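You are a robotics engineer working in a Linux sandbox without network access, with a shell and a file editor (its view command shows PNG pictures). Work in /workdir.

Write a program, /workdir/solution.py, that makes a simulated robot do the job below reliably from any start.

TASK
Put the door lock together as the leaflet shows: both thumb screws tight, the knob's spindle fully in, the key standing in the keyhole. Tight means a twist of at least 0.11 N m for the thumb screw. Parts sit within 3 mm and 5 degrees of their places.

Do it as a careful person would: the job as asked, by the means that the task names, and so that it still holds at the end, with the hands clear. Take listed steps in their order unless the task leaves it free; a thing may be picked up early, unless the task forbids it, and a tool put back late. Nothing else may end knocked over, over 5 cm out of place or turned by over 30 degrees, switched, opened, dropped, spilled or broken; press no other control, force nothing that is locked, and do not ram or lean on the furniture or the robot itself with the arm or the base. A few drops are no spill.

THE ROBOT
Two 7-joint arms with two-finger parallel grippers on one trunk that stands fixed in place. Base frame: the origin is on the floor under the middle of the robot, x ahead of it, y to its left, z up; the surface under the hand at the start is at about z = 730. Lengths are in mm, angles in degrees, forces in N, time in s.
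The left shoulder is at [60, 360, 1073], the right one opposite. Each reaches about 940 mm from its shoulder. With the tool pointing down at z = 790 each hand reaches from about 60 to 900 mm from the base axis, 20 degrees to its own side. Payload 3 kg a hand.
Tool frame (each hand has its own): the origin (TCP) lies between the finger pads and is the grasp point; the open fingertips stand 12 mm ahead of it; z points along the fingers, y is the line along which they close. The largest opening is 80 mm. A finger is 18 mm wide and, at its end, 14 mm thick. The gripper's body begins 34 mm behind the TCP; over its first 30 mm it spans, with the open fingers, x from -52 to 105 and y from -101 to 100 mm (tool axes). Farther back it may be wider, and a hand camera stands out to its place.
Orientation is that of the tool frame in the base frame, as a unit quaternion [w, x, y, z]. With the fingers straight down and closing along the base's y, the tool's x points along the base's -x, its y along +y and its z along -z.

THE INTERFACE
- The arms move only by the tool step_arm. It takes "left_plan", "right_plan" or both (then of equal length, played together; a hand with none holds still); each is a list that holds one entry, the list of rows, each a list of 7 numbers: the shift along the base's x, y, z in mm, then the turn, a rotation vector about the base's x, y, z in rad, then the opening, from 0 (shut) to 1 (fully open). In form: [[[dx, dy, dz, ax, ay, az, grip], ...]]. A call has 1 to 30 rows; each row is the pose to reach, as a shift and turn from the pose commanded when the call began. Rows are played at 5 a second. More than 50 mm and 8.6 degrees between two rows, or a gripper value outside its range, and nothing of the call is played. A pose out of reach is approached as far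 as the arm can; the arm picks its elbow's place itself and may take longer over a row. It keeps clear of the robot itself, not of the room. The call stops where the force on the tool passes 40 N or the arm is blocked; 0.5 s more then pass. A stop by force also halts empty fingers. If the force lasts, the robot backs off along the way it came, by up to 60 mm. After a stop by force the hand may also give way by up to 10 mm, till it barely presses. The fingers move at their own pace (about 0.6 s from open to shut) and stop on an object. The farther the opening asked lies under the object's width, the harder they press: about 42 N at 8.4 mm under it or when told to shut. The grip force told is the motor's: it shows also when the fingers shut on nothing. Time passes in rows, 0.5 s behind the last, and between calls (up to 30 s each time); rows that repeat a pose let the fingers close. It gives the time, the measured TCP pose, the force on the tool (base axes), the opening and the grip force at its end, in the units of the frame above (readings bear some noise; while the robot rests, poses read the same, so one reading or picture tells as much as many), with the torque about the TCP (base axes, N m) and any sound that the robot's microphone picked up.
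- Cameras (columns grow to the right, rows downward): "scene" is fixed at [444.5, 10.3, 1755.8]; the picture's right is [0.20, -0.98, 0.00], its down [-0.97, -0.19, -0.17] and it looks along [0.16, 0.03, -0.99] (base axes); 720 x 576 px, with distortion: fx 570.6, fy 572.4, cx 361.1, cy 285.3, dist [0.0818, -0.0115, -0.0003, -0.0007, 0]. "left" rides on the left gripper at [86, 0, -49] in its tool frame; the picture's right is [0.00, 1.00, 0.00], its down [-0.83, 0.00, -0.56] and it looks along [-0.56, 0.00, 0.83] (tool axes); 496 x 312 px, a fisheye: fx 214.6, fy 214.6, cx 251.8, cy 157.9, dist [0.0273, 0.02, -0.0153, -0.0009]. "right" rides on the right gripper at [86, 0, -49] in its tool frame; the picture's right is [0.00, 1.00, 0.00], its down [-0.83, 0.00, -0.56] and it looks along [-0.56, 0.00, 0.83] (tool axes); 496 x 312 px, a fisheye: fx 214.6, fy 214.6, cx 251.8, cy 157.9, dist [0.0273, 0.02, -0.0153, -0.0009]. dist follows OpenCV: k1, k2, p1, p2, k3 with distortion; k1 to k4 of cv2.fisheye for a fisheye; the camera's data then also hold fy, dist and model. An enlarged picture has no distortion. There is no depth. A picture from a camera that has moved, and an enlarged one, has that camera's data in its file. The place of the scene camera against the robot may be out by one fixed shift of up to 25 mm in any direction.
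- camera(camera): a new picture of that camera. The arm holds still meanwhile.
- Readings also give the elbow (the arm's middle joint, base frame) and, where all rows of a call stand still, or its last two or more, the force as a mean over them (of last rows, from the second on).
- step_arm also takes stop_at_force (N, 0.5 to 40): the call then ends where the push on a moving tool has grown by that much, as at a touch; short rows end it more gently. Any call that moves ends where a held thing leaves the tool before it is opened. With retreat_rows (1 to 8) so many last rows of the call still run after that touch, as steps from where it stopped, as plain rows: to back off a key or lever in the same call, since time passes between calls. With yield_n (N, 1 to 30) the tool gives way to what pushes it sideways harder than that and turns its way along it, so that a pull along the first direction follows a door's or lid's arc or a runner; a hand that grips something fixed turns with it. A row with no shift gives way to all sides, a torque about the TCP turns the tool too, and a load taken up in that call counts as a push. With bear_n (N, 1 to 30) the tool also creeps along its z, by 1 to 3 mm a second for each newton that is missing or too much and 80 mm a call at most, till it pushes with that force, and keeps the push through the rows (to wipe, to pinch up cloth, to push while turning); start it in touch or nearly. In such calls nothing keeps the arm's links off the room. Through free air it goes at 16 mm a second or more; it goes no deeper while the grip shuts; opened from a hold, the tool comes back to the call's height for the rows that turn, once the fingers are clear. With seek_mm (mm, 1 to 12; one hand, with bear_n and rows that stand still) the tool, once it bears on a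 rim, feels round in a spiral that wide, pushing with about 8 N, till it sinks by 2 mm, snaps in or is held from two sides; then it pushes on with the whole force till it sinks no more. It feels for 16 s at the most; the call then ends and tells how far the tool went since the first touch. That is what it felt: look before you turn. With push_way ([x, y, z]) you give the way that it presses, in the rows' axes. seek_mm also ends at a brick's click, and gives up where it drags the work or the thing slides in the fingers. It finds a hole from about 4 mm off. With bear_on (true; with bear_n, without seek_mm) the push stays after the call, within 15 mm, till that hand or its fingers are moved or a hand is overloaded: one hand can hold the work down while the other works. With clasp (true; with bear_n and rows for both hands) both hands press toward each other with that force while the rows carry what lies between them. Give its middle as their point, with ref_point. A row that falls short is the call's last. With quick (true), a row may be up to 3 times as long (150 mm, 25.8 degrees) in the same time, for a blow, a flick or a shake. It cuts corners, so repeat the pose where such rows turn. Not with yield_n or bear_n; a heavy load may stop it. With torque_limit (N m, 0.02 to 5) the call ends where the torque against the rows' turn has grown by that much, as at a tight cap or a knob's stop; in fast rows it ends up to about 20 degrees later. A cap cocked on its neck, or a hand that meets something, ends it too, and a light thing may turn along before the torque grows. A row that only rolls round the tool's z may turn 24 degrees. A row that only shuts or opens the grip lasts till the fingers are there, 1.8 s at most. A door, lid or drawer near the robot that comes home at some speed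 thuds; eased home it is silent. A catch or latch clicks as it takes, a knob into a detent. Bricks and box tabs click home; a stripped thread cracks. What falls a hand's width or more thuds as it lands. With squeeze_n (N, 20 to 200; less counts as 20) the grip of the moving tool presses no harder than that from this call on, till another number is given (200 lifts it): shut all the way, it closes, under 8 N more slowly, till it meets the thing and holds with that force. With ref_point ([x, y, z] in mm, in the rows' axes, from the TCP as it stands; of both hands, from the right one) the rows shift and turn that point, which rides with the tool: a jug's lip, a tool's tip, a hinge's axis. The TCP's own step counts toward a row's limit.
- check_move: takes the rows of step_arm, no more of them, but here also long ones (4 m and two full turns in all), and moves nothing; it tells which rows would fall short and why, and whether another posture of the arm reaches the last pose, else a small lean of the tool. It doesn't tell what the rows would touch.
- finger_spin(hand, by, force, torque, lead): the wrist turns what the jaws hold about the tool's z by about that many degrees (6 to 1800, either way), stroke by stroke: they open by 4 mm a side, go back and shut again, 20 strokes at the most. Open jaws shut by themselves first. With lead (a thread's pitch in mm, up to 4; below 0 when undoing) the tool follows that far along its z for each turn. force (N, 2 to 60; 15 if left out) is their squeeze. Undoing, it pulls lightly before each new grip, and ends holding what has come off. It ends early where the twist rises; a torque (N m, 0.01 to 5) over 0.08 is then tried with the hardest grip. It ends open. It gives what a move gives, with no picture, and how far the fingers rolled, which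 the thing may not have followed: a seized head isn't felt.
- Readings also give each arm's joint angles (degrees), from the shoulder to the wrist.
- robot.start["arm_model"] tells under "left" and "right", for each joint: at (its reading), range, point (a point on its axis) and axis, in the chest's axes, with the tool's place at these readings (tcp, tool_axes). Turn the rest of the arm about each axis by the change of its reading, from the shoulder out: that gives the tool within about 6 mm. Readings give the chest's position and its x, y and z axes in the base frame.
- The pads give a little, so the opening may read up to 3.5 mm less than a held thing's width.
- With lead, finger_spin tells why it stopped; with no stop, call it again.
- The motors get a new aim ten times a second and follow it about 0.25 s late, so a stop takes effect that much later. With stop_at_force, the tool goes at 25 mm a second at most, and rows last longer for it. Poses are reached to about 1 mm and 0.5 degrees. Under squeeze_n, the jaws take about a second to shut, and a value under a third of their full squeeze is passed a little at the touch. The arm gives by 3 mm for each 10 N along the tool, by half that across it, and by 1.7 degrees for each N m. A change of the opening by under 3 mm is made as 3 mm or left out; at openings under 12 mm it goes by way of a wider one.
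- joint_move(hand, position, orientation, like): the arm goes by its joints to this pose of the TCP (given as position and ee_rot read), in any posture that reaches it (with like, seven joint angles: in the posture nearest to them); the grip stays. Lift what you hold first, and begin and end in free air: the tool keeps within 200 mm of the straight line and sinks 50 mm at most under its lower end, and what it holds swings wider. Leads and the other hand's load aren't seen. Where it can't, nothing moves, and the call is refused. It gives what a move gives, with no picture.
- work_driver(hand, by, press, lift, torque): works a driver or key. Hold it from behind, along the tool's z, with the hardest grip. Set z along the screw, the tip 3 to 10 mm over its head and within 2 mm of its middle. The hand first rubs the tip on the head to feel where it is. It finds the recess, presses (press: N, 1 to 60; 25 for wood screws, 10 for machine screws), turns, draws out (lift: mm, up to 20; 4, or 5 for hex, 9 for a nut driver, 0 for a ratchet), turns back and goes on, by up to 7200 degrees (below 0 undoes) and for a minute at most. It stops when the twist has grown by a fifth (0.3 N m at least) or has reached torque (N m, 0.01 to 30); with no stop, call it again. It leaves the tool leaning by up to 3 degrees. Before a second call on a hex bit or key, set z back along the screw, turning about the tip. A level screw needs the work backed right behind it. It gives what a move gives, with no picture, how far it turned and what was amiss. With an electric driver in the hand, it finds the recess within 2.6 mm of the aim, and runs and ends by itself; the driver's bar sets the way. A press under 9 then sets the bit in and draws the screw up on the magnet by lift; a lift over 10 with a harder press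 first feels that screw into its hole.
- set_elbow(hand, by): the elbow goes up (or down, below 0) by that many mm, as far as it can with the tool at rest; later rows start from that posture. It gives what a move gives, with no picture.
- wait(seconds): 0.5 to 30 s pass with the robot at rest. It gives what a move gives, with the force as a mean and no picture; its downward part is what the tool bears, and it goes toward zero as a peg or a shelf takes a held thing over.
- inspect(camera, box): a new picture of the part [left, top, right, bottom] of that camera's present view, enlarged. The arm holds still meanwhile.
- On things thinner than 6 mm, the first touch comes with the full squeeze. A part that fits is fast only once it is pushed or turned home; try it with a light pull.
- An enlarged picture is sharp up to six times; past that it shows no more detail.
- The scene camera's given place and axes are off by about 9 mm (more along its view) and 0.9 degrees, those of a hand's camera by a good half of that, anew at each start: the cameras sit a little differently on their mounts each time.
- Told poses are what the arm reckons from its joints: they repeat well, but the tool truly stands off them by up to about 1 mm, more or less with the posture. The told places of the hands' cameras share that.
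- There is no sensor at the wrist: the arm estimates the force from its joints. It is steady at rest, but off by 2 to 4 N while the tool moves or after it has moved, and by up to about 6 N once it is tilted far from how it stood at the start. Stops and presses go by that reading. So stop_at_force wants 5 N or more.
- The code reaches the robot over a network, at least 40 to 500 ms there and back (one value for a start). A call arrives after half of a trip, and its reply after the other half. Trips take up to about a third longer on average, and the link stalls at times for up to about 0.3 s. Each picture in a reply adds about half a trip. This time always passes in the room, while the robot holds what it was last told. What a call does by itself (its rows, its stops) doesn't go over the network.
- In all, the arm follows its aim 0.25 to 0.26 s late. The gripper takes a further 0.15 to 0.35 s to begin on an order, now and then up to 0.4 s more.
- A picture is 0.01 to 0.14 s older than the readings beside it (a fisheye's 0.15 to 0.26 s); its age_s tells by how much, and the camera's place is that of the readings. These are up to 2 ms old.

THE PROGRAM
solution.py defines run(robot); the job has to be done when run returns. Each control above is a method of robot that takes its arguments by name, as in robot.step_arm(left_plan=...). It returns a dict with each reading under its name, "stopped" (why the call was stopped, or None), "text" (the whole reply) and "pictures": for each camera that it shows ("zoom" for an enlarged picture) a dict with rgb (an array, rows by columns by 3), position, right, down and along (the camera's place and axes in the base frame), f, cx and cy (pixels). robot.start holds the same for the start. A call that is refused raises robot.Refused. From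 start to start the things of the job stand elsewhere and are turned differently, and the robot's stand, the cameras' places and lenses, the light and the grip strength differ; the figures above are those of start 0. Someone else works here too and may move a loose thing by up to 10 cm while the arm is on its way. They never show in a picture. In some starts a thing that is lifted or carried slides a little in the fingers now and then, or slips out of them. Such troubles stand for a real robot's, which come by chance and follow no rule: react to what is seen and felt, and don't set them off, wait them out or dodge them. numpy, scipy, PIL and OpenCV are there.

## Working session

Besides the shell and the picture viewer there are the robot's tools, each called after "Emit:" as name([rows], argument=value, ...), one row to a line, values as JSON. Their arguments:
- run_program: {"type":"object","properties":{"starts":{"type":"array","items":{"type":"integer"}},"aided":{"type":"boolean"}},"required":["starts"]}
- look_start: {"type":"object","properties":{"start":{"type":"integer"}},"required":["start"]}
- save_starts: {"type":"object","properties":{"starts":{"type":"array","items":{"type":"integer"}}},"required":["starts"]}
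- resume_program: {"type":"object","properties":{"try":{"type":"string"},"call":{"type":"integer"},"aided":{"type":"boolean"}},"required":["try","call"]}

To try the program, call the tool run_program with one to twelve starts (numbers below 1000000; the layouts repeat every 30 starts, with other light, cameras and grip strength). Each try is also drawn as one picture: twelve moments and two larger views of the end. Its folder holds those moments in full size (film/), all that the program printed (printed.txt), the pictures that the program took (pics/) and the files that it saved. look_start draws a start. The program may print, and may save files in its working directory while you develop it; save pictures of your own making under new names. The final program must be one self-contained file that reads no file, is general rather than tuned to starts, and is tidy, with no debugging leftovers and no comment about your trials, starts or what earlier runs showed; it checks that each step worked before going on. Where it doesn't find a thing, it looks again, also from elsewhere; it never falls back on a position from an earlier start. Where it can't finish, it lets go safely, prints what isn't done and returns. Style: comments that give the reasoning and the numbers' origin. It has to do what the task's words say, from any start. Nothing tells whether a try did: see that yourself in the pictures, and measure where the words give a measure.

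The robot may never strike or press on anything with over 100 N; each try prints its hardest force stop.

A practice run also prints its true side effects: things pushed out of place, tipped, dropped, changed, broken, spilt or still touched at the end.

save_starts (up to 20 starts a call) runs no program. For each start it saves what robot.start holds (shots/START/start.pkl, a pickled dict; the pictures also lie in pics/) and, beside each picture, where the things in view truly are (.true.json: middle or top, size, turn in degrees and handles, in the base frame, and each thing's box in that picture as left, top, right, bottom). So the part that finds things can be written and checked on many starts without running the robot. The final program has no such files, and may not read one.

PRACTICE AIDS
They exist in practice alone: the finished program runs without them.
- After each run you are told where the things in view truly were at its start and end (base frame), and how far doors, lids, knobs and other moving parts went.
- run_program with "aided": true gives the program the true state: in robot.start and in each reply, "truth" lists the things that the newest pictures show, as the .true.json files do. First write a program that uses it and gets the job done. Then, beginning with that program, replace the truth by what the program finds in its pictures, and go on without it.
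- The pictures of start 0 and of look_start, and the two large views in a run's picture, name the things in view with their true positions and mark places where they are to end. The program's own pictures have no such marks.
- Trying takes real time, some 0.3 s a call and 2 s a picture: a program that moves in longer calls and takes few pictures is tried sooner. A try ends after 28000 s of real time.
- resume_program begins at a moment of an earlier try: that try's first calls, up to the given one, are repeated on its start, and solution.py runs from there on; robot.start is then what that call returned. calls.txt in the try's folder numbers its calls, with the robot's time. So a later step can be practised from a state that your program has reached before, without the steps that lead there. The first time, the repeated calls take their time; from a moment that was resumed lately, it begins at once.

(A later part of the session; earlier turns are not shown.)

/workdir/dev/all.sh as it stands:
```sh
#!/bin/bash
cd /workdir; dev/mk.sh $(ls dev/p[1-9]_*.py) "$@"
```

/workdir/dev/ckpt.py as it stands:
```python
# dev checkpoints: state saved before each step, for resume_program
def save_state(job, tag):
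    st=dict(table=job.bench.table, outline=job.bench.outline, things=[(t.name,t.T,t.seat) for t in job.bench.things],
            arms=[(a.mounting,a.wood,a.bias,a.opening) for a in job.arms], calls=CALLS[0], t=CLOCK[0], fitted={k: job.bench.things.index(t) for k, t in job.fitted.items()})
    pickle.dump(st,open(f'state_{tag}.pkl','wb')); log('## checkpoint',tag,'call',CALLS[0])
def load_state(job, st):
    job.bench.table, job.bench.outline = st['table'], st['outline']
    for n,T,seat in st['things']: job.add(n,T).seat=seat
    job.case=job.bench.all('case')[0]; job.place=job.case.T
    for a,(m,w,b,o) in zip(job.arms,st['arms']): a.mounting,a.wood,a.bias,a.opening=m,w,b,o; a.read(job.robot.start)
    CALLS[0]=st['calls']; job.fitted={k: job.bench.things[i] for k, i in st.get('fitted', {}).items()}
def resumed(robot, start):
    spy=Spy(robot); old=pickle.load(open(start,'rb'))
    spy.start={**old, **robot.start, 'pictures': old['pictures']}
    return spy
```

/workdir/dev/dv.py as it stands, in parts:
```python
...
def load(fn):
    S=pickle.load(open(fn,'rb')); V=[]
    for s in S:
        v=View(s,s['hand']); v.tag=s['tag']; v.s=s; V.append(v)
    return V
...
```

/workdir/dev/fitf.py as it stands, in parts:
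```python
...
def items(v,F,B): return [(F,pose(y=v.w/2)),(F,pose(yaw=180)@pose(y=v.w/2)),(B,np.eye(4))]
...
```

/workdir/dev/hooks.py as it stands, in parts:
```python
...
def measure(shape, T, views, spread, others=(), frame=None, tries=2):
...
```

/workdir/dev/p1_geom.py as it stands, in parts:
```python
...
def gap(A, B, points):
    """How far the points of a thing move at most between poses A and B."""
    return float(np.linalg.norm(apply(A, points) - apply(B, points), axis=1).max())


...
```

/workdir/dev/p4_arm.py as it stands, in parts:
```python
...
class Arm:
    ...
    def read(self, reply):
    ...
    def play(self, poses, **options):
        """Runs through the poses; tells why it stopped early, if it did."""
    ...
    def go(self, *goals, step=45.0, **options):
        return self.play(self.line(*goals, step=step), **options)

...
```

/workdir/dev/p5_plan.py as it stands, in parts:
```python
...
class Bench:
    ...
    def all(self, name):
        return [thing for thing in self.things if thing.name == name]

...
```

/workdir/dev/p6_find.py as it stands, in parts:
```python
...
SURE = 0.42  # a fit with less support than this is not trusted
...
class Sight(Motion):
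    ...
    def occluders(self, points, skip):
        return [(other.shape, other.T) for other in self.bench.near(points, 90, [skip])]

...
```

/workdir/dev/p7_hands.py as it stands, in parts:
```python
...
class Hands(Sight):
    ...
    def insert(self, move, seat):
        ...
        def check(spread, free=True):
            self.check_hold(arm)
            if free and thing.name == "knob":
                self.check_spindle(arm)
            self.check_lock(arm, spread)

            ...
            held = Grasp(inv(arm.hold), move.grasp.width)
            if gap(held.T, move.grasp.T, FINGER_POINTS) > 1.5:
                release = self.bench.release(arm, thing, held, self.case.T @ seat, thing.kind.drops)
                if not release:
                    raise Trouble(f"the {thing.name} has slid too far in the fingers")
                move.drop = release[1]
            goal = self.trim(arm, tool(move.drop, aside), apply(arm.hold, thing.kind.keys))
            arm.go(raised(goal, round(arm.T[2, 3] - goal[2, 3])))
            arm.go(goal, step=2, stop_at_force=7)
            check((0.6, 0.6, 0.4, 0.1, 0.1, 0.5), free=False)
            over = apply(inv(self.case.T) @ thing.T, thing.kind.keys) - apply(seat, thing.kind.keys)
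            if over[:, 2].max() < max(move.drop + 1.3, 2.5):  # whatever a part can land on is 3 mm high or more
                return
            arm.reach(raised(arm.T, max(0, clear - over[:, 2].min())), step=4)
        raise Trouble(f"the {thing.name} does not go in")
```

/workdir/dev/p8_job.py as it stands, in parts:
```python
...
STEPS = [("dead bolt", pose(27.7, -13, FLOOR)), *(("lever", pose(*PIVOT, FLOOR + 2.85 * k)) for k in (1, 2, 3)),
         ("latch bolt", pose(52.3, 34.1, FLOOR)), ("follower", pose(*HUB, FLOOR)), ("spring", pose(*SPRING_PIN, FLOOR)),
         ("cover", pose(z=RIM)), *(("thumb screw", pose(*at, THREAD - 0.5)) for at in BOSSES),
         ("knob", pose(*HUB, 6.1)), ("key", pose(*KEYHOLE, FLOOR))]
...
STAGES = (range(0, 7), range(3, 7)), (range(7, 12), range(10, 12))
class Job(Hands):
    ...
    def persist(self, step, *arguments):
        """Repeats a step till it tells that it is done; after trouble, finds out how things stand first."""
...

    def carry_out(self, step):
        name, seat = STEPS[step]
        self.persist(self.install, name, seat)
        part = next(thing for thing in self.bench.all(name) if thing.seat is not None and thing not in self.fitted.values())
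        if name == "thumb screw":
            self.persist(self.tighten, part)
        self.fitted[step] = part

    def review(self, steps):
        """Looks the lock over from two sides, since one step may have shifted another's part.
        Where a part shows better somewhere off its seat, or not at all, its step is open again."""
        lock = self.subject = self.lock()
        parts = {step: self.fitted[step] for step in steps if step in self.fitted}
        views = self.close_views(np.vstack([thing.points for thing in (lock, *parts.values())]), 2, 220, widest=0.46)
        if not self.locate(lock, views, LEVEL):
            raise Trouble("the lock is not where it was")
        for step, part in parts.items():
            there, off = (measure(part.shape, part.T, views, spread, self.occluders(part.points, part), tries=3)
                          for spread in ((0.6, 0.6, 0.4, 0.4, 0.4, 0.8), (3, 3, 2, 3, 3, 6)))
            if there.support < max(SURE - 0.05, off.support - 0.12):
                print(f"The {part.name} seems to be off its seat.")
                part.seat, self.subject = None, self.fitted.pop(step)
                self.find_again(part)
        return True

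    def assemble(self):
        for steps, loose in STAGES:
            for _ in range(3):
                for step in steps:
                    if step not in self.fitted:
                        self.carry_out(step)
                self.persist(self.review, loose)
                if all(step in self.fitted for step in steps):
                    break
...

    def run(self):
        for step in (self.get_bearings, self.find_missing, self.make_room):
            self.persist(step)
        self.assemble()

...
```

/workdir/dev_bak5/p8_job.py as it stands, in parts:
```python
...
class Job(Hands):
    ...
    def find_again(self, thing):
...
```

```bash
cd /workdir && cat dev/p3_models.py; grep -v '  fit' runs/030_start127/log.txt | awk '/checkpoint 4/,/checkpoint 5/' | cut -c1-220
```

```text
# ----------------------------------------------------------------------------
# The lock's parts, as measured in close pictures (to about 0.1 mm). Each has
# its origin on its underside and its axes along the case's when it is in place.
# ----------------------------------------------------------------------------

FLOOR, RIM = 2.7, 20.5  # top of the case's floor and of its walls
PIVOT, SPRING_PIN, HUB, KEYHOLE = (-18, -13), (12, 12), (-36.05, 15.05), (8, -33)
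BOSSES = (60.1, 10.55), (-60.1, -37.05)
GUIDE_PINS = (-8, 16.6), (-15, 34.5), (-15, 47.7), (-33.5, 31.6), (-58.7, 41.1)


def stadium(r, x, y0, y1):
    a = np.linspace(0, np.pi, 9)
    return np.r_[np.c_[x + r * np.cos(a), y1 + r * np.sin(a)], np.c_[x - r * np.cos(a), y0 - r * np.sin(a)]]


def keyhole(x, y):
    a = np.linspace(-2.55, 2.55, 13)
    return np.r_[np.c_[x - 3.8 * np.sin(a), y + 3.8 * np.cos(a)], [(x - 2.1, y - 13.2), (x + 2.1, y - 13.2)]]


CASE = Shape(grey=[
    prism([(76, -55), (76, -27.7), (73.2, -27.7), (73.2, -52.2), (-73.2, -52.2), (-73.2, 52.2), (73.2, 52.2),
           (73.2, 45.8), (76, 45.8), (76, 55), (-76, 55), (-76, -55)], 0, RIM),
    box(73.2, 76, 1.7, 22.4, 0, RIM), box(-74, 76, -53, 53, 0, FLOOR),
    *(lathe([(5.5, FLOOR), (5.5, 20.35)], *at, bore=2.5) for at in BOSSES),
    *(lathe([(2.6, FLOOR), (2.6, 21.25), (1.6, 24.25)], *at, n=14) for at in (PIVOT, SPRING_PIN)),
    *(lathe([(2, FLOOR), (2, 10.8), (1, 13.8)], *at, n=14) for at in GUIDE_PINS),
    lathe([(11.8, FLOOR), (11.8, 6.15)], *HUB, bore=9.55, n=24),
    lathe([(5.35, FLOOR), (5.35, 5.75)], *KEYHOLE, bore=3.7)])

DEAD_BOLT = Shape(
    brass=[box(22.2, 60, -13.7, 13.7, 0, 14.8), box(38, 44.1, -18, -13.7, 0, 11.9)],
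    grey=[prism(rect(-58, 22.2, -10, 10), 0, 2.85, rect(-49.4, -32, -3.3, 3.3)),
          lathe([(2.4, 2.85), (2.4, 11.55), (1.4, 14.55)], n=14)])

LEVER = Shape(brass=[prism(
    [(-6.9, 5.9), (30.3, 10.9), (60, 10.9), (60, -10.9), (36, -10.9), (24, -4.9), (12.2, -7.4), (-6.9, -4.9)],
    0, 2.85, circle(3.2, n=16),
    [(42.5, -3.35), (50.5, -3.35), (50.5, -6.6), (55.25, -6.6), (55.25, 6.6), (50.5, 6.6), (50.5, 3.35), (42.5, 3.35)])])

LATCH_BOLT = Shape(
    brass=[placed(pose(roll=90), prism([(0, 0), (36.2, 0), (36.2, 2.3), (25.1, 14.4), (0, 14.4)], -11, 11)),
           box(14.9, 19.8, -14.9, -11, 0, 11.5)],
    grey=[prism([(-108, 10.9), (-108, -6.7), (-101.3, -6.7), (-101.3, 3.3), (0, 3.3), (0, 10.9)], 0, 8.6)])

FOLLOWER = Shape(brass=[
    prism(circle(8.9, n=24), 0, 16.7, rect(-4.67, 4.67, -4.67, 4.67)),
    placed(pose(yaw=23.2), prism(np.r_[stadium(2.5, 0, 0, 18.3)[:9], [(-2.5, 7.9), (2.5, 7.9)]], 4.25, 10))])

SPRING = Shape(grey=[
    wire([(5.1 * math.cos(a), 5.1 * math.sin(a), 1.7 + 0.393 * a) for a in np.linspace(0, 10 * math.pi, 66)], 1.1),
    wire([(-1.9, -5.3, 2.05), (-24.05, 0.7, 2.05)], 0.87), wire([(5.6, 3.03, 3.1), (37.8, 16.14, 3.1)], 0.87)])

COVER = Shape(
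    brass=[prism(rect(-73, 73, -51.9, 51.9), 3, 3.05, rect(-72.25, 72.25, -51.15, 51.15)),
           lathe([(16.1, 3), (16.1, 3.7), (13, 5.27), (12.6, 5.3), (12.6, 11.4), (11.6, 13.8)], *HUB, bore=6.4, n=24),
           prism(stadium(7.5, 8, -43, -32.1), 3, 3.25, keyhole(*KEYHOLE))],
    grey=[prism(rect(-75.8, 75.8, -54.8, 54.8), 0, 3, *(circle(3.25, *at, 14) for at in (PIVOT, SPRING_PIN)),
                *(circle(3, *at, 14) for at in BOSSES))])

SCREW = Shape(brass=[lathe([(1.5, 0), (2.25, 1), (2.25, 9)], n=14), lathe([(5.6, 9), (8.05, 11), (8.05, 18.55), (7.07, 20)])])

SQUARE = np.array([(4, -3.2), (4, 3.2), (3.2, 4), (-3.2, 4), (-4, 3.2), (-4, -3.2), (-3.2, -4), (3.2, -4)])
KNOB = Shape(
    brass=[lathe([(11, 27.9), (11, 30.9), (8.9, 32.9), (8.9, 41.9), (18.3, 46.4), (22.7, 53.4), (23, 58.5),
                  (21, 64.8), (15, 70.4), (7, 73), (2, 73.6)], n=24)],
    grey=[loft([(0.8 * SQUARE, 0), (SQUARE, 0.8), (SQUARE, 27.9)])])

KEY = Shape(grey=[
    lathe([(2.3, 0), (2.97, 0.7), (2.97, 41.4), (4.7, 43.4), (2.97, 45.45), (2.97, 50.5)], n=14),
    box(-1.36, 1.36, -11.95, -2.5, 5.5, 15.25),
    placed(pose(z=62.3, pitch=90), prism(circle(13.25), -2, 2, circle(8.2)))])

# What else stands on the table.
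LEVER_HOLDER = Shape(wood=[box(-85, 85, -45, 45, 0, 8), *(box(x - 4, x + 4, -33, 30, 8, 20) for x in (-55, 0, 55))])
COVER_HOLDER = Shape(wood=[box(-60, 60, -40, 40, 0, 6), *(box(x - 4, x + 4, -35, 35, 6, 18) for x in (-45, 45))])
SCREW_HOLDER = Shape(wood=[prism(rect(-100, 100, -30, 30), 0, 36, circle(6.5, 75), keyhole(15, 0))])
# Kept free about the case: the palm swings 105 mm around each screw that it turns.
WORKPLACE = Shape(grey=[lathe([(112, 0), (112, 9)], *at) for at in (*BOSSES, (0, 0))])
SOMETHING = Shape(grey=[lathe([(45, 0), (45, 25)])])  # felt, but not seen
LEAFLET = Shape(grey=[placed(pose(roll=90), prism([(0, 0), (193, 0), (96, 265)], -210, 210))])


[258s c172] ## checkpoint 4 call 172
[258s c172] == latch bolt left cost 4.5 at [655. 399. 737.] tilt 0 grasp [36.  -0.  13.5] [  0.   0.   0. 180.] 31.0 0 wind 8
[275s c181] insert latch bolt
[283s c184]   held [51.74 33.93 39.71  0.03  0.03  0.15] None
[285s c187]   held [52.77 34.84 24.25  0.17 -0.15 -0.34] None
[288s c189]   ! step_arm {'stop_at_force': 7} stopped in row 5 (left hand): the force on the tool changed by as much as was asked
[288s c190]   held [52.64 33.89 20.67 -0.11 -0.04 -0.05] stopped in row 5 (left hand): the force on the tool changed by as much as was asked; the commanded pose now lies on the row's line, as far along as the tool got
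[290s c194]   held [52.32 34.19 24.7  -0.05 -0.1  -0.12] None
[293s c196]   ! step_arm {'stop_at_force': 7} stopped in row 6 (left hand): the force on the tool changed by as much as was asked
[293s c197]   held [53.2  33.65 20.89 -0.08 -0.01 -0.1 ] stopped in row 6 (left hand): the force on the tool changed by as much as was asked; the commanded pose now lies on the row's line, as far along as the tool got
[296s c201]   held [52.68 33.86 24.29 -0.04 -0.07 -0.01] None
[299s c203]   ! step_arm {'stop_at_force': 7} stopped in row 6 (left hand): the force on the tool changed by as much as was asked
[299s c204]   held [52.96 33.96 20.68 -0.3   0.05 -0.08] stopped in row 6 (left hand): the force on the tool changed by as much as was asked; the commanded pose now lies on the row's line, as far along as the tool got
[302s c208]   held [52.78 33.86 24.3   0.18 -0.35  0.41] None
[304s c210]   ! step_arm {'stop_at_force': 7} stopped in row 5 (left hand): the force on the tool changed by as much as was asked
[304s c211]   held [52.69 33.83 20.74 -0.   -0.17  0.25] stopped in row 5 (left hand): the force on the tool changed by as much as was asked; the commanded pose now lies on the row's line, as far along as the tool got
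[307s c215]   held [51.84 34.35 24.34  0.17  0.16 -0.23] None
[309s c217]   ! step_arm {'stop_at_force': 7} stopped in row 5 (left hand): the force on the tool changed by as much as was asked
[309s c218]   held [52.   33.9  19.97  0.17  0.15 -0.23] stopped in row 5 (left hand): the force on the tool changed by as much as was asked; the commanded pose now lies on the row's line, as far along as the tool got
[313s c222]   held [51.74 34.01 24.64 -0.32  0.1   0.24] None
[316s c224]   ! step_arm {'stop_at_force': 7} stopped in row 6 (left hand): the force on the tool changed by as much as was asked
[316s c225]   held [52.31 33.13 20.93 -0.03 -0.04  0.23] stopped in row 6 (left hand): the force on the tool changed by as much as was asked; the commanded pose now lies on the row's line, as far along as the tool got
[318s c229]   held [52.27 33.67 24.2   0.02 -0.11  0.29] None
[322s c232]   ! step_arm {'stop_at_force': 7} stopped in row 6 (left hand): the force on the tool changed by as much as was asked
[322s c233]   held [52.76 33.81 20.45 -0.25 -0.15 -0.32] stopped in row 6 (left hand): the force on the tool changed by as much as was asked; the commanded pose now lies on the row's line, as far along as the tool got
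[326s c237]   held [52.76 34.05 24.61  0.39  0.05 -0.35] None
[329s c240]   ! step_arm {'stop_at_force': 7} stopped in row 5 (left hand): the force on the tool changed by as much as was asked
[329s c241]   held [52.23 34.92 20.7  -0.14  0.19 -0.3 ] stopped in row 5 (left hand): the force on the tool changed by as much as was asked; the commanded pose now lies on the row's line, as far along as the tool got
[332s c245]   held [52.52 34.62 24.66 -0.11  0.09  0.09] None
[335s c248]   ! step_arm {'stop_at_force': 7} stopped in row 5 (left hand): the force on the tool changed by as much as was asked
[335s c249]   held [51.95 33.89 20.71 -0.16  0.21  0.17] stopped in row 5 (left hand): the force on the tool changed by as much as was asked; the commanded pose now lies on the row's line, as far along as the tool got
[338s c253]   held [52.23 33.97 24.22 -0.13  0.14  0.18] None
[342s c256]   ! step_arm {'stop_at_force': 7} stopped in row 5 (left hand): the force on the tool changed by as much as was asked
[342s c257]   held [52.12 32.3  20.63 -0.16  0.03  0.2 ] stopped in row 5 (left hand): the force on the tool changed by as much as was asked; the commanded pose now lies on the row's line, as far along as the tool got
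[344s c259] TROUBLE the latch bolt does not go in
[345s c260] set_down latch bolt [544.  18. 730.] tilt 0
[354s c266] find again case [647.92  -1.18 742.15]
[358s c267] unwind left 65
[360s c268] unwound 1
[389s c281] examined case [647.92  -1.18 742.15] -> [648.11   0.15 741.63] tilt 0 s 0.67
[389s c281] found again case [648.11   0.15 741.63] tilt 0
[389s c281] find again latch bolt [546.   -18.   736.78]
[404s c288] examined latch bolt [546.   -18.   736.78] -> [547.1  -16.12 736.97] tilt 1 s 0.66
[404s c288] found again latch bolt [547.1  -16.12 736.97] tilt 1
[404s c288] == latch bolt right cost 3.5 at [547. -16. 737.] tilt 1 grasp [36.   0.  13.5] [ 0. -0.  0.  0.] 31.0 0 wind 28
[422s c302] insert latch bolt
[425s c306]   held [51.35 34.29 40.39 -0.34  1.09  0.52] None
[428s c314]   held [51.88 34.29 24.45  0.08  0.71  0.14] None
[434s c323]   held [52.84 33.95  3.27  0.07 -0.16 -0.03] None
[440s c336] seated latch bolt [ 0.39 -0.37  0.54 -0.   -0.26 -0.17]
[440s c336] ## checkpoint 5 call 336
```

```bash
cd /workdir && grep -v '  fit' runs/030_start121/log.txt | awk '/checkpoint 5/,/checkpoint 6/' | cut -c1-200;  grep -v '  fit' runs/030_start147/log.txt | awk '/checkpoint 4/,/checkpoint 5/' | cut -c1-200
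```

```text
[360s c355] ## checkpoint 5 call 355
[360s c355] == follower right cost 2.0 at [ 685. -128.  738.] tilt 0 grasp [-0.  -0.  24.3] [ 0. -0.  0. 90.] 26.8 0 wind 15
[379s c365] insert follower
[384s c367]   held [-36.06  14.72  24.62  -0.41   0.13  -0.19] None
[386s c371]   held [-35.72  15.33  11.99   0.31   0.04   0.31] None
[389s c375]   ! step_arm {'stop_at_force': 7} stopped in row 6 (right hand): the force on the tool changed by as much as was asked
[389s c376]   held [-36.29  15.49   7.63  -0.31   0.07  -0.18] stopped in row 6 (right hand): the force on the tool changed by as much as was asked; the commanded pose now lies on the row's line, as f
[392s c382]   held [-36.31  15.49  11.04   0.06  -0.3   -0.24] None
[394s c385]   ! step_arm {'stop_at_force': 7} stopped in row 6 (right hand): the force on the tool changed by as much as was asked
[394s c386]   held [-36.16  15.34   7.21   0.44  -0.03  -0.12] stopped in row 6 (right hand): the force on the tool changed by as much as was asked; the commanded pose now lies on the row's line, as f
[396s c392]   held [-36.48  15.27  10.74   0.46  -0.03  -0.17] None
[400s c396]   ! step_arm {'stop_at_force': 7} stopped in row 6 (right hand): the force on the tool changed by as much as was asked
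[400s c397]   held [-35.53  15.07   7.1   -0.06   0.    -0.26] stopped in row 6 (right hand): the force on the tool changed by as much as was asked; the commanded pose now lies on the row's line, as f
[402s c403]   held [-35.46  15.23  11.88  -0.04   0.03  -0.33] None
[405s c406]   ! step_arm {'stop_at_force': 7} stopped in row 7 (right hand): the force on the tool changed by as much as was asked
[405s c407]   held [-37.06  15.64   7.38   0.33  -0.21   0.14] stopped in row 7 (right hand): the force on the tool changed by as much as was asked; the commanded pose now lies on the row's line, as f
[407s c413]   held [-36.19  15.13  11.59   0.27  -0.2    0.15] None
[410s c416]   ! step_arm {'stop_at_force': 7} stopped in row 6 (right hand): the force on the tool changed by as much as was asked
[410s c417]   held [-36.23  15.52   7.31  -0.2   -0.32  -0.21] stopped in row 6 (right hand): the force on the tool changed by as much as was asked; the commanded pose now lies on the row's line, as f
[412s c423]   held [-35.7   14.6   10.73  -0.06   0.41  -0.31] None
[416s c427]   ! step_arm {'stop_at_force': 7} stopped in row 7 (right hand): the force on the tool changed by as much as was asked
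[416s c428]   held [-36.68  15.17   7.31   0.13  -0.15   0.18] stopped in row 7 (right hand): the force on the tool changed by as much as was asked; the commanded pose now lies on the row's line, as f
[418s c434]   held [-36.26  14.92  11.71   0.16  -0.12   0.13] None
[422s c438]   ! step_arm {'stop_at_force': 7} stopped in row 7 (right hand): the force on the tool changed by as much as was asked
[422s c439]   held [-35.27  15.38   7.22   0.2   -0.13   0.12] stopped in row 7 (right hand): the force on the tool changed by as much as was asked; the commanded pose now lies on the row's line, as f
[424s c445]   held [-36.63  15.15  10.84   0.08  -0.16   0.07] None
[428s c450]   held [-36.14  17.15   7.17  -0.33  -0.02   0.01] None
[430s c457] TROUBLE the right hand did not get where it was sent (None)
[431s c458] set_down follower [638. 157. 730.] tilt 0
[443s c464] find again case [673.09  45.8  741.67]
[448s c465] unwind right 64
[449s c466] unwound 15
[460s c471] found again case [673.9   44.3  742.27] tilt 0
[460s c471] find again follower [638.   162.   738.43]
[477s c479] examined follower [638.   162.   738.43] -> [639.05 161.3  738.72] tilt 1 s 0.76
[477s c479] found again follower [639.05 161.3  738.72] tilt 1
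[477s c479] == follower left cost 2.0 at [639. 161. 739.] tilt 1 grasp [-0.   0.  24.3] [ 0. -0.  0.  0.] 26.8 0 wind 20
[498s c488] insert follower
[504s c490]   held [-36.3   14.95  25.98   0.26   0.13   0.18] None
[505s c494]   held [-36.67  15.33  11.37  -0.15  -0.23  -0.34] None
[508s c498]   ! step_arm {'stop_at_force': 7} stopped in row 5 (left hand): the force on the tool changed by as much as was asked
[508s c499]   held [-35.55  15.55   6.95  -0.11  -0.16   0.1 ] stopped in row 5 (left hand): the force on the tool changed by as much as was asked; the commanded pose now lies on the row's line, as fa
[511s c504]   held [-35.96  15.49  11.12   0.24   0.11  -0.  ] None
[513s c507]   ! step_arm {'stop_at_force': 7} stopped in row 5 (left hand): the force on the tool changed by as much as was asked
[513s c508]   held [-36.05  16.15   6.82   0.26   0.13  -0.11] stopped in row 5 (left hand): the force on the tool changed by as much as was asked; the commanded pose now lies on the row's line, as fa
[516s c513]   held [-35.85  15.2   10.84  -0.16  -0.22  -0.14] None
[519s c516]   ! step_arm {'stop_at_force': 7} stopped in row 6 (left hand): the force on the tool changed by as much as was asked
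[519s c517]   held [-35.3   16.17   7.03  -0.1   -0.17  -0.25] stopped in row 6 (left hand): the force on the tool changed by as much as was asked; the commanded pose now lies on the row's line, as fa
[522s c522]   held [-36.35  15.36  10.03   0.27   0.11  -0.22] None
[524s c525]   ! step_arm {'stop_at_force': 7} stopped in row 6 (left hand): the force on the tool changed by as much as was asked
[524s c526]   held [-36.18  15.27   3.78  -0.13  -0.16  -0.4 ] stopped in row 6 (left hand): the force on the tool changed by as much as was asked; the commanded pose now lies on the row's line, as fa
[528s c533] seated follower [ 0.14  0.48  0.36 -0.09  0.08 -0.23]
[528s c533] ## checkpoint 6 call 533
[353s c258] ## checkpoint 4 call 258
[353s c258] == latch bolt left cost 3.9 at [678. 242. 737.] tilt 0 grasp [34.5  0.  13.5] [ 0. -0.  0.  0.] 31.0 0.5 wind 11
[367s c272] set_down latch bolt [652. 162. 730.] tilt 0
[383s c281] == latch bolt right cost 3.5 at [688. 164. 737.] tilt 0 grasp [36.   0.  13.5] [ 0. -0.  0.  0.] 31.0 0 wind 22
[403s c296] insert latch bolt
[409s c301]   held [52.   34.24 40.13  0.19  0.92  0.48] None
[414s c309]   held [52.25 33.55 25.13  0.2   0.68 -0.2 ] None
[420s c316]   ! step_arm {'stop_at_force': 7} stopped in row 5 (right hand): the force on the tool changed by as much as was asked
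[420s c320]   held [52.93 33.48 21.58  0.15  0.34  0.34] stopped in row 5 (right hand): the force on the tool changed by as much as was asked; the commanded pose now lies on the row's line, as far alo
[425s c331]   held [52.19 33.61 25.16  0.22  0.3   0.31] None
[430s c337]   ! step_arm {'stop_at_force': 7} stopped in row 5 (right hand): the force on the tool changed by as much as was asked
[430s c341]   held [52.85 33.55 21.5  -0.1   0.2  -0.08] stopped in row 5 (right hand): the force on the tool changed by as much as was asked; the commanded pose now lies on the row's line, as far alo
[436s c352]   held [52.41 34.07 24.72 -0.07  0.11 -0.11] None
[441s c358]   ! step_arm {'stop_at_force': 7} stopped in row 6 (right hand): the force on the tool changed by as much as was asked
[441s c362]   held [52.86 33.95 21.87 -0.1   0.12 -0.06] stopped in row 6 (right hand): the force on the tool changed by as much as was asked; the commanded pose now lies on the row's line, as far alo
[446s c373]   held [52.35 34.21 24.75  0.43 -0.15 -0.08] None
[452s c380]   ! step_arm {'stop_at_force': 7} stopped in row 5 (right hand): the force on the tool changed by as much as was asked
[452s c384]   held [52.99 34.2  21.51 -0.11 -0.09  0.47] stopped in row 5 (right hand): the force on the tool changed by as much as was asked; the commanded pose now lies on the row's line, as far alo
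[458s c395]   held [52.36 34.49 24.88 -0.02  0.04 -0.03] None
[465s c406]   held [51.99 33.92  3.67  0.02 -0.06  0.1 ] None
[472s c419] seated latch bolt [-0.04 -0.13  0.41  0.09 -0.39  0.03]
[472s c419] ## checkpoint 5 call 419
```

```bash
cd /workdir && cp -r dev dev_bak7 2>/dev/null; python - <<'E'
import re
p='dev/p7_hands.py'; s=open(p).read()
old='''            arm.go(goal, step=2, stop_at_force=7)
            check('''
new='''            if arm.go(goal, step=2, stop_at_force=7) and arm.T[2, 3] > goal[2, 3] + 2:
                # The fits leave about 0.7 mm, which the pictures can miss along the line of sight; touch does not.
                arm.play([arm.T] * 2, bear_n=7, seek_mm=2.5, push_way=[0, 0, -1])
            check('''
assert old in s; s=s.replace(old,new); open(p,'w').write(s)
p='dev/p8_job.py'; s=open(p).read()
old=s[s.index('        for step, part in parts.items():'):s.index('    def run(self):')]
new='''        for step, part in parts.items():
            there, off = (measure(part.shape, part.T, views, spread, self.occluders(part.points, part), tries=3)
                          for spread in ((0.6, 0.6, 0.4, 0.4, 0.4, 0.8), (3, 3, 0.5, 0.4, 0.4, 5)))
            shifted = gap(off.T, part.T, part.kind.keys) > 2.5 and off.support > there.support + 0.08
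            if shifted or max(there.support, off.support) < 0.8 * SURE:
                print(f"The {part.name} seems to be off its seat.")
                part.seat, self.subject = None, self.fitted.pop(step)
                self.find_again(part)
        return True

    def assemble(self):
        for steps, loose in STAGES:
            self.carry_out(steps)
            self.persist(self.review, loose)
            self.carry_out(steps)

'''
s=s.replace(old,new)
old=s[s.index('    def carry_out(self, step):'):s.index('    def review(')]
new='''    def carry_out(self, step):
        name, seat = STEPS[step]
        self.persist(self.install, name, seat)
        part = next(thing for thing in self.bench.all(name) if thing.seat is not None and thing not in self.fitted.values())
        if name == "thumb screw":
            self.persist(self.tighten, part)
        self.fitted[step] = part

    def complete(self, steps):
        for step in steps:
            if step not in self.fitted:
                self.carry_out(step)

'''
s=s.replace(old,new).replace("self.carry_out(steps)","self.complete(steps)")
open(p,'w').write(s)
E
cat > dev/e16.py <<'E'

def run(robot):
    t = robot.start['t']
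    n, k = (127, 4) if t < 300 else (121, 5)
    job = Job(resumed(robot, f'/workdir/shots/{n % 30}/start.pkl'))
    load_state(job, pickle.load(open(f'/workdir/runs/030_start{n}/state_{k}.pkl','rb')))
    job.carry_out(k)
    job.carry_out(k + 1)
E
dev/all.sh dev/hooks.py dev/ckpt.py dev/e16.py; sed -n 1,140p dev/p5_plan.py
```

```text
# ----------------------------------------------------------------------------
# Planning: where the hand has room, and how each part can be taken.
# ----------------------------------------------------------------------------


class Grasp:
    """A tool pose in the part's frame, the width that it closes on, and how much it is disliked."""

    def __init__(self, T, width, cost=0.0):
        self.T, self.width, self.cost, self.leans = T, width, cost, tilt_of(T) < 175


# Leaning gains reach. Over a table, the plug limits it to about 42 degrees, the camera to 27 the other way.
LEANS = 0, 15, 30, 42, -15, -27


def pinches(spots, headings, leans=LEANS):
    """Grasps at spots (x, y, height of the fingertips, width, cost) for headings (degrees, cost)."""
    grasps = []
    for (x, y, tips, width, cost), (heading, extra), lean in itertools.product(spots, headings, leans):
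        pad = hand_at((0, 0, 0), heading, lean) @ pose(z=-5)
        height = tips + TIP * math.cos(math.radians(lean)) + 9 * abs(math.sin(math.radians(lean)))
        grasps.append(Grasp(hand_at((x + pad[0, 3], y + pad[1, 3], height), heading, lean), width,
                            cost + extra + (lean != 0) * 3 + abs(lean) / 10))
    return grasps


class Kind:
    """A sort of thing. keys are the points that have to meet their places when it goes in,
    drops the heights over its seat at which it may be let go, turns the yaws that leave it the same.
    axis is where the upright cylinder stands by which it is held: the pads' grooves pull that straight.
    spans are the stretches that can lie between the pads when it has fallen over: (from, to, width,
    the axis along which they close, or None for any way across). lies tells, for a thing that cannot
    stand on the table, which of its directions may point up there."""

    def __init__(self, name, shape, grasps=(), keys=((0, 0, 0),), drops=(0,), turns=(0,), axis=None, spans=(), lies=None):
        self.name, self.shape, self.keys, self.drops, self.turns = name, shape, np.array(keys, float), drops, turns
        self.axis, self.spans, self.lies = axis, spans, lies
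        self.grasps = sorted(grasps, key=lambda grasp: grasp.cost)
        count = np.int32(np.linalg.norm(shape.edges[:, 1] - shape.edges[:, 0], axis=1) / 4) + 2
        skin = np.vstack([np.linspace(a, b, n) for (a, b), n in zip(shape.edges, count)])
        self.skin = skin[np.unique(np.rint(skin / 2), axis=0, return_index=True)[1]]

    def goes_in_by(self, grasp):
        if self.name == "knob":  # the camera has to see the spindle's end: past the dome, and not edge on
            eye = apply(grasp.T, MOUNT[:3, 3])
            return 0.4 * eye[2] < norm(eye[:2]) < 2.2 * eye[2]
        return not (grasp.leans and self.axis)


ALONG = (0, 0), (180, 1)  # closing across a long part, best with the camera over its tail
ACROSS = (90, 0), (-90, 0)
AROUND = [(heading, 0) for heading in range(0, 360, 15)]
KINDS = {kind.name: kind for kind in [
    Kind("case", CASE, pinches([(x, y, 7, 2.8, abs(x) / 20) for x in (0, 20, -20) for y in (-53.6, 53.6)],
                               [(0, 0), (180, 0)]), keys=CASE.points[::40]),
    # In the case only the bolts' noses can be reached; their heads serve for setting them elsewhere.
    Kind("dead bolt", DEAD_BOLT, pinches([(58.5, 0, 2, 27.4, 0), (60, 0, 2, 27.4, 1), (27, 0, 4.5, 27.4, 2),
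                                          (-15, 0, 1.2, 20, 9)], ALONG) + pinches([(41.1, 0, 4.5, 37.8, 6)], ACROSS),
         keys=[(-46, 0, 0), (46, 0, 0)],
         spans=[((23, 0, 7.4), (59, 0, 7.4), 27.4, 1), ((24, 0, 7.4), (58, 0, 7.4), 14.8, 2)]),
    Kind("lever", LEVER, pinches([(47, 0, -1.2, 21.8, 0), (52, 0, -1.2, 21.8, 1), (47, 0, 0.9, 21.8, 6)], ALONG),
         keys=[(0, 0, 0), (46, 0, 0)], drops=(0.5, 2.5), spans=[((37, 0, 1.4), (59, 0, 1.4), 21.8, 1)]),
    Kind("latch bolt", LATCH_BOLT, pinches([(34.5, 0, 1.5, 22, 0), (36, 0, 1.5, 22, 2), (4, 0, 2, 22, 2),
                                            (-40, 7.1, 1.5, 7.6, 5)], ALONG), keys=[(-67, 7, 0), (22, 0, 0)],
         spans=[((1, 0, 6), (30, 0, 6), 22, 1), ((1, 0, 7.2), (24, 0, 7.2), 14.4, 2),
                ((-40, 7.1, 4.3), (-5, 7.1, 4.3), 7.6, 1), ((-40, 7.1, 4.3), (-5, 7.1, 4.3), 8.6, 2)]),
    Kind("follower", FOLLOWER, pinches([(0, 0, 5, 17.8, 0), (0, 0, 9.8, 17.8, 1), (0, 0, 12.3, 17.8, 2)], AROUND),
         keys=[(0, -3, 0), (0, 3, 0)], drops=(0, 1.5), axis=(0, 0), spans=[((0, 0, 0.5), (0, 0, 16.2), 17.8, None)]),
    Kind("spring", SPRING, pinches([(0, 0, 5, 12.3, 0), (0, 0, 7.5, 12.3, 1), (0, 0, 9.5, 12.3, 2)], AROUND),
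         keys=[(-4, 0, 0), (4, 0, 0)], drops=(0.5, 2, 4), axis=(0, 0), spans=[((0, 0, 2), (0, 0, 14), 12.3, None)]),
    # The rose is 39 mm from the cover's middle; closing along that line (at 67 degrees) bears the weight best.
    Kind("cover", COVER, pinches([(*HUB, 6.3, 25.2, 0)], [(67 + turn + off, off ** 2 / 100 + extra) for turn, extra in ((180, 0), (0, 1))
                                                          for off in range(-40, 41, 10)]),
         keys=[(*at, 0) for at in (*BOSSES, PIVOT, SPRING_PIN)], axis=HUB),
    Kind("thumb screw", SCREW, pinches([(0, 0, 11, 16.1, 0)], AROUND, [0]), drops=(0, 1.5, 3), turns=range(0, 360, 30),
         axis=(0, 0), spans=[((0, 0, 11), (0, 0, 18.5), 16.1, None)], lies=np.c_[circle(0.87), np.full(20, 0.5)]),
    Kind("knob", KNOB, [Grasp(hand_at((0, 0, 57), heading, lean) @ pose(z=-3.3), 46.2, (lean != 0) * 3 + abs(lean) / 10)
                        for heading, _ in AROUND for lean in (0, 15, 30, 42, -15, -25, -32, -40)],
         keys=[(-2, 0, 0), (2, 0, 0)], turns=range(0, 360, 90), spans=[((0, 0, 53), (0, 0, 60), 46.2, None)]),
    Kind("key", KEY, pinches([(0, 0, 53, 4, 0)], ACROSS), keys=[(0, 0, 0), (0, -8, 5)], drops=(0, 2, 4, 8),
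         spans=[((0, 0, 20), (0, 0, 40), 6, None), ((0, 0, 59), (0, 0, 66), 26.5, 1)], lies=[(1, 0, 0), (-1, 0, 0)]),
    Kind("lever holder", LEVER_HOLDER), Kind("cover holder", COVER_HOLDER), Kind("screw holder", SCREW_HOLDER),
    Kind("leaflet", LEAFLET), Kind("workplace", WORKPLACE), Kind("something", SOMETHING)]}
LOOSE = "dead bolt", "latch bolt", "follower", "spring", "cover", "knob"  # parts that may be set aside


class Thing:
    def __init__(self, name, T):
        self.name, self.kind, self.shape, self.T = name, KINDS[name], KINDS[name].shape, T
        self.seat = None  # its pose in the case's frame, once it is in
        self.cell = 0.5 if self.shape.radius < 100 else 2.0
        self.mapped, self.first, self.maps = None, None, {}

    @property
    def middle(self):
        return apply(self.T, self.shape.middle)

    @property
    def points(self):
        return apply(self.T, self.kind.skin)

    def depth(self, points, margin):
        """How far the points would have to rise to pass over this thing grown sideways by margin."""
        if self.mapped is not self.T and (self.mapped is None or gap(self.mapped, self.T, self.kind.skin) > 0.2):
            self.first, heights, _ = self.shape.relief(self.T, self.cell, border=22)
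            self.mapped, self.maps = self.T, {0: heights}
        if margin not in self.maps:
            disc = cv2.getStructuringElement(cv2.MORPH_ELLIPSE, (2 * math.ceil(margin / self.cell) + 1,) * 2)
            self.maps[margin] = cv2.dilate(self.maps[0], disc)
        heights = self.maps[margin]
        i, j = (np.rint(points[:, :2] / self.cell).astype(int) - self.first).T
        over = (i >= 0) & (j >= 0) & (i < heights.shape[1]) & (j < heights.shape[0])
        return (heights[j[over], i[over]] - points[over, 2]).max(initial=-1e3)


class Move:
    """One arm takes a thing by a grasp, opened to opening, and lets go of it at goal (drop mm above it)."""

    def __init__(self, cost, arm, grasp, opening, goal=None, drop=0):
        self.cost, self.arm, self.grasp, self.opening, self.goal, self.drop = cost, arm, grasp, opening, goal, drop


class Bench:
    """The table and what is known to be on it."""

    def __init__(self, arms, table):
        self.arms, self.table, self.things = arms, table, []
        self.outline = None  # of the table top
        self.reserved = None  # room in which nothing is to be set down
        self.unrest, self.dice = 0, np.random.default_rng(1)

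    def whim(self):
        """A random cost, so that a way which has failed twice is not chosen again and again."""
        return self.unrest * self.dice.random()

    def all(self, name):
        return [thing for thing in self.things if thing.name == name]

    def near(self, points, within, skip=()):
```

Emit:
resume_program(try="030_start127", call=172)

```text
start 127: the program ran to its end; ended at 355 s after 62 calls; force stops 0; side effects: none; picture: runs/031_start127/film.png
truly, at the start (base frame, mm): lock case middle [649.0, -1.0, 742.0], turned 87.0 degrees; dead bolt middle [703.0, 180.0, 737.0], turned 74.0 degrees; latch bolt middle [657.0, 400.0, 737.0], turned -129.0 degrees; square-holed follower middle [599.0, 162.0, 739.0], turned -66.0 degrees; latch spring middle [808.0, 20.0, 737.0], turned 2.0 degrees; lock lever middle [803.0, 359.0, 751.0], turned -2.0 degrees; lock lever middle [801.0, 304.0, 751.0], turned -2.0 degrees; lock lever middle [798.0, 249.0, 751.0], turned -2.0 degrees; lock cover middle [792.0, -241.0, 751.0], turned -106.0 degrees; door knob middle [574.0, -297.0, 767.0], turned 89.0 degrees; iron key middle [665.0, -302.0, 774.0], turned -87.0 degrees; thumb screw middle [661.0, -212.0, 767.0], turned -87.0 degrees; thumb screw middle [663.0, -257.0, 767.0], turned -87.0 degrees; screw holder middle [664.0, -287.0, 748.0], turned -87.0 degrees; cover holder middle [794.0, -167.0, 739.0], turned -109.0 degrees; lever holder middle [804.0, 304.0, 740.0], turned -92.0 degrees
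truly, at the end (base frame, mm): lock case middle [647.0, -1.0, 742.0], turned 85.0 degrees; dead bolt middle [665.0, 27.0, 740.0], turned 86.0 degrees; latch bolt middle [617.0, 18.0, 740.0], turned 85.0 degrees; square-holed follower middle [625.0, -35.0, 742.0], turned 87.0 degrees; latch spring middle [808.0, 20.0, 737.0], turned 2.0 degrees; lock lever middle [661.0, 7.0, 737.0], turned 84.0 degrees; lock lever middle [662.0, 7.0, 740.0], turned 85.0 degrees; lock lever middle [661.0, 7.0, 743.0], turned 85.0 degrees; lock cover middle [792.0, -241.0, 751.0], turned -106.0 degrees; door knob middle [574.0, -297.0, 767.0], turned 89.0 degrees; iron key middle [665.0, -302.0, 774.0], turned -87.0 degrees; thumb screw middle [661.0, -212.0, 767.0], turned -87.0 degrees; thumb screw middle [663.0, -257.0, 767.0], turned -87.0 degrees; cover holder middle [794.0, -167.0, 739.0], turned -109.0 degrees; screw holder middle [664.0, -287.0, 748.0], turned -87.0 degrees; lock leaflet middle [1008.0, 34.0, 863.0], turned -81.0 degrees
```

```bash
cd /workdir && grep -v '  fit' runs/031_start127/log.txt | cut -c1-420
```

```text
[0s c172] ## checkpoint 4 call 172
[0s c172] == latch bolt left cost 4.5 at [655. 399. 737.] tilt 0 grasp [36.  -0.  13.5] [  0.   0.   0. 180.] 31.0 0 wind 8
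[275s c181] insert latch bolt
[283s c184]   held [52.93 33.87 39.13 -0.01  0.03  0.09] None
[285s c187]   held [52.41 34.31 24.7   0.01 -0.11 -0.48] None
[289s c190]   held [51.9  34.5   2.87  0.11 -0.37 -0.02] None
[294s c196] seated latch bolt [-0.19  0.45  0.06  0.25 -0.12  0.01]
[294s c196] ## checkpoint 5 call 196
[294s c196] == follower right cost 2.0 at [598. 161. 738.] tilt 0 grasp [-0.  -0.  24.3] [ 0. -0.  0. 30.] 26.8 0 wind 0
[299s c197] unwind left 75
[301s c198] unwound 16
[315s c207] insert follower
[324s c210]   held [-36.3   15.25  26.2    0.02   0.    -0.09] None
[327s c216]   held [-35.95  15.03  10.95   0.14   0.03   0.03] None
[331s c221]   ! step_arm {'stop_at_force': 7} stopped in row 6 (right hand): the force on the tool changed by as much as was asked
[348s c222]   ! step_arm {'bear_n': 7, 'seek_mm': 2.5, 'push_way': [0, 0, -1]} the right tool went since the first touch: [-3.0, 0.9, -3.6]
[348s c223]   held [-35.2   17.61   2.22   0.23  -0.23   1.01] None
[353s c234] seated follower [ 0.42 -0.19  0.23  0.    0.1   0.75]
```

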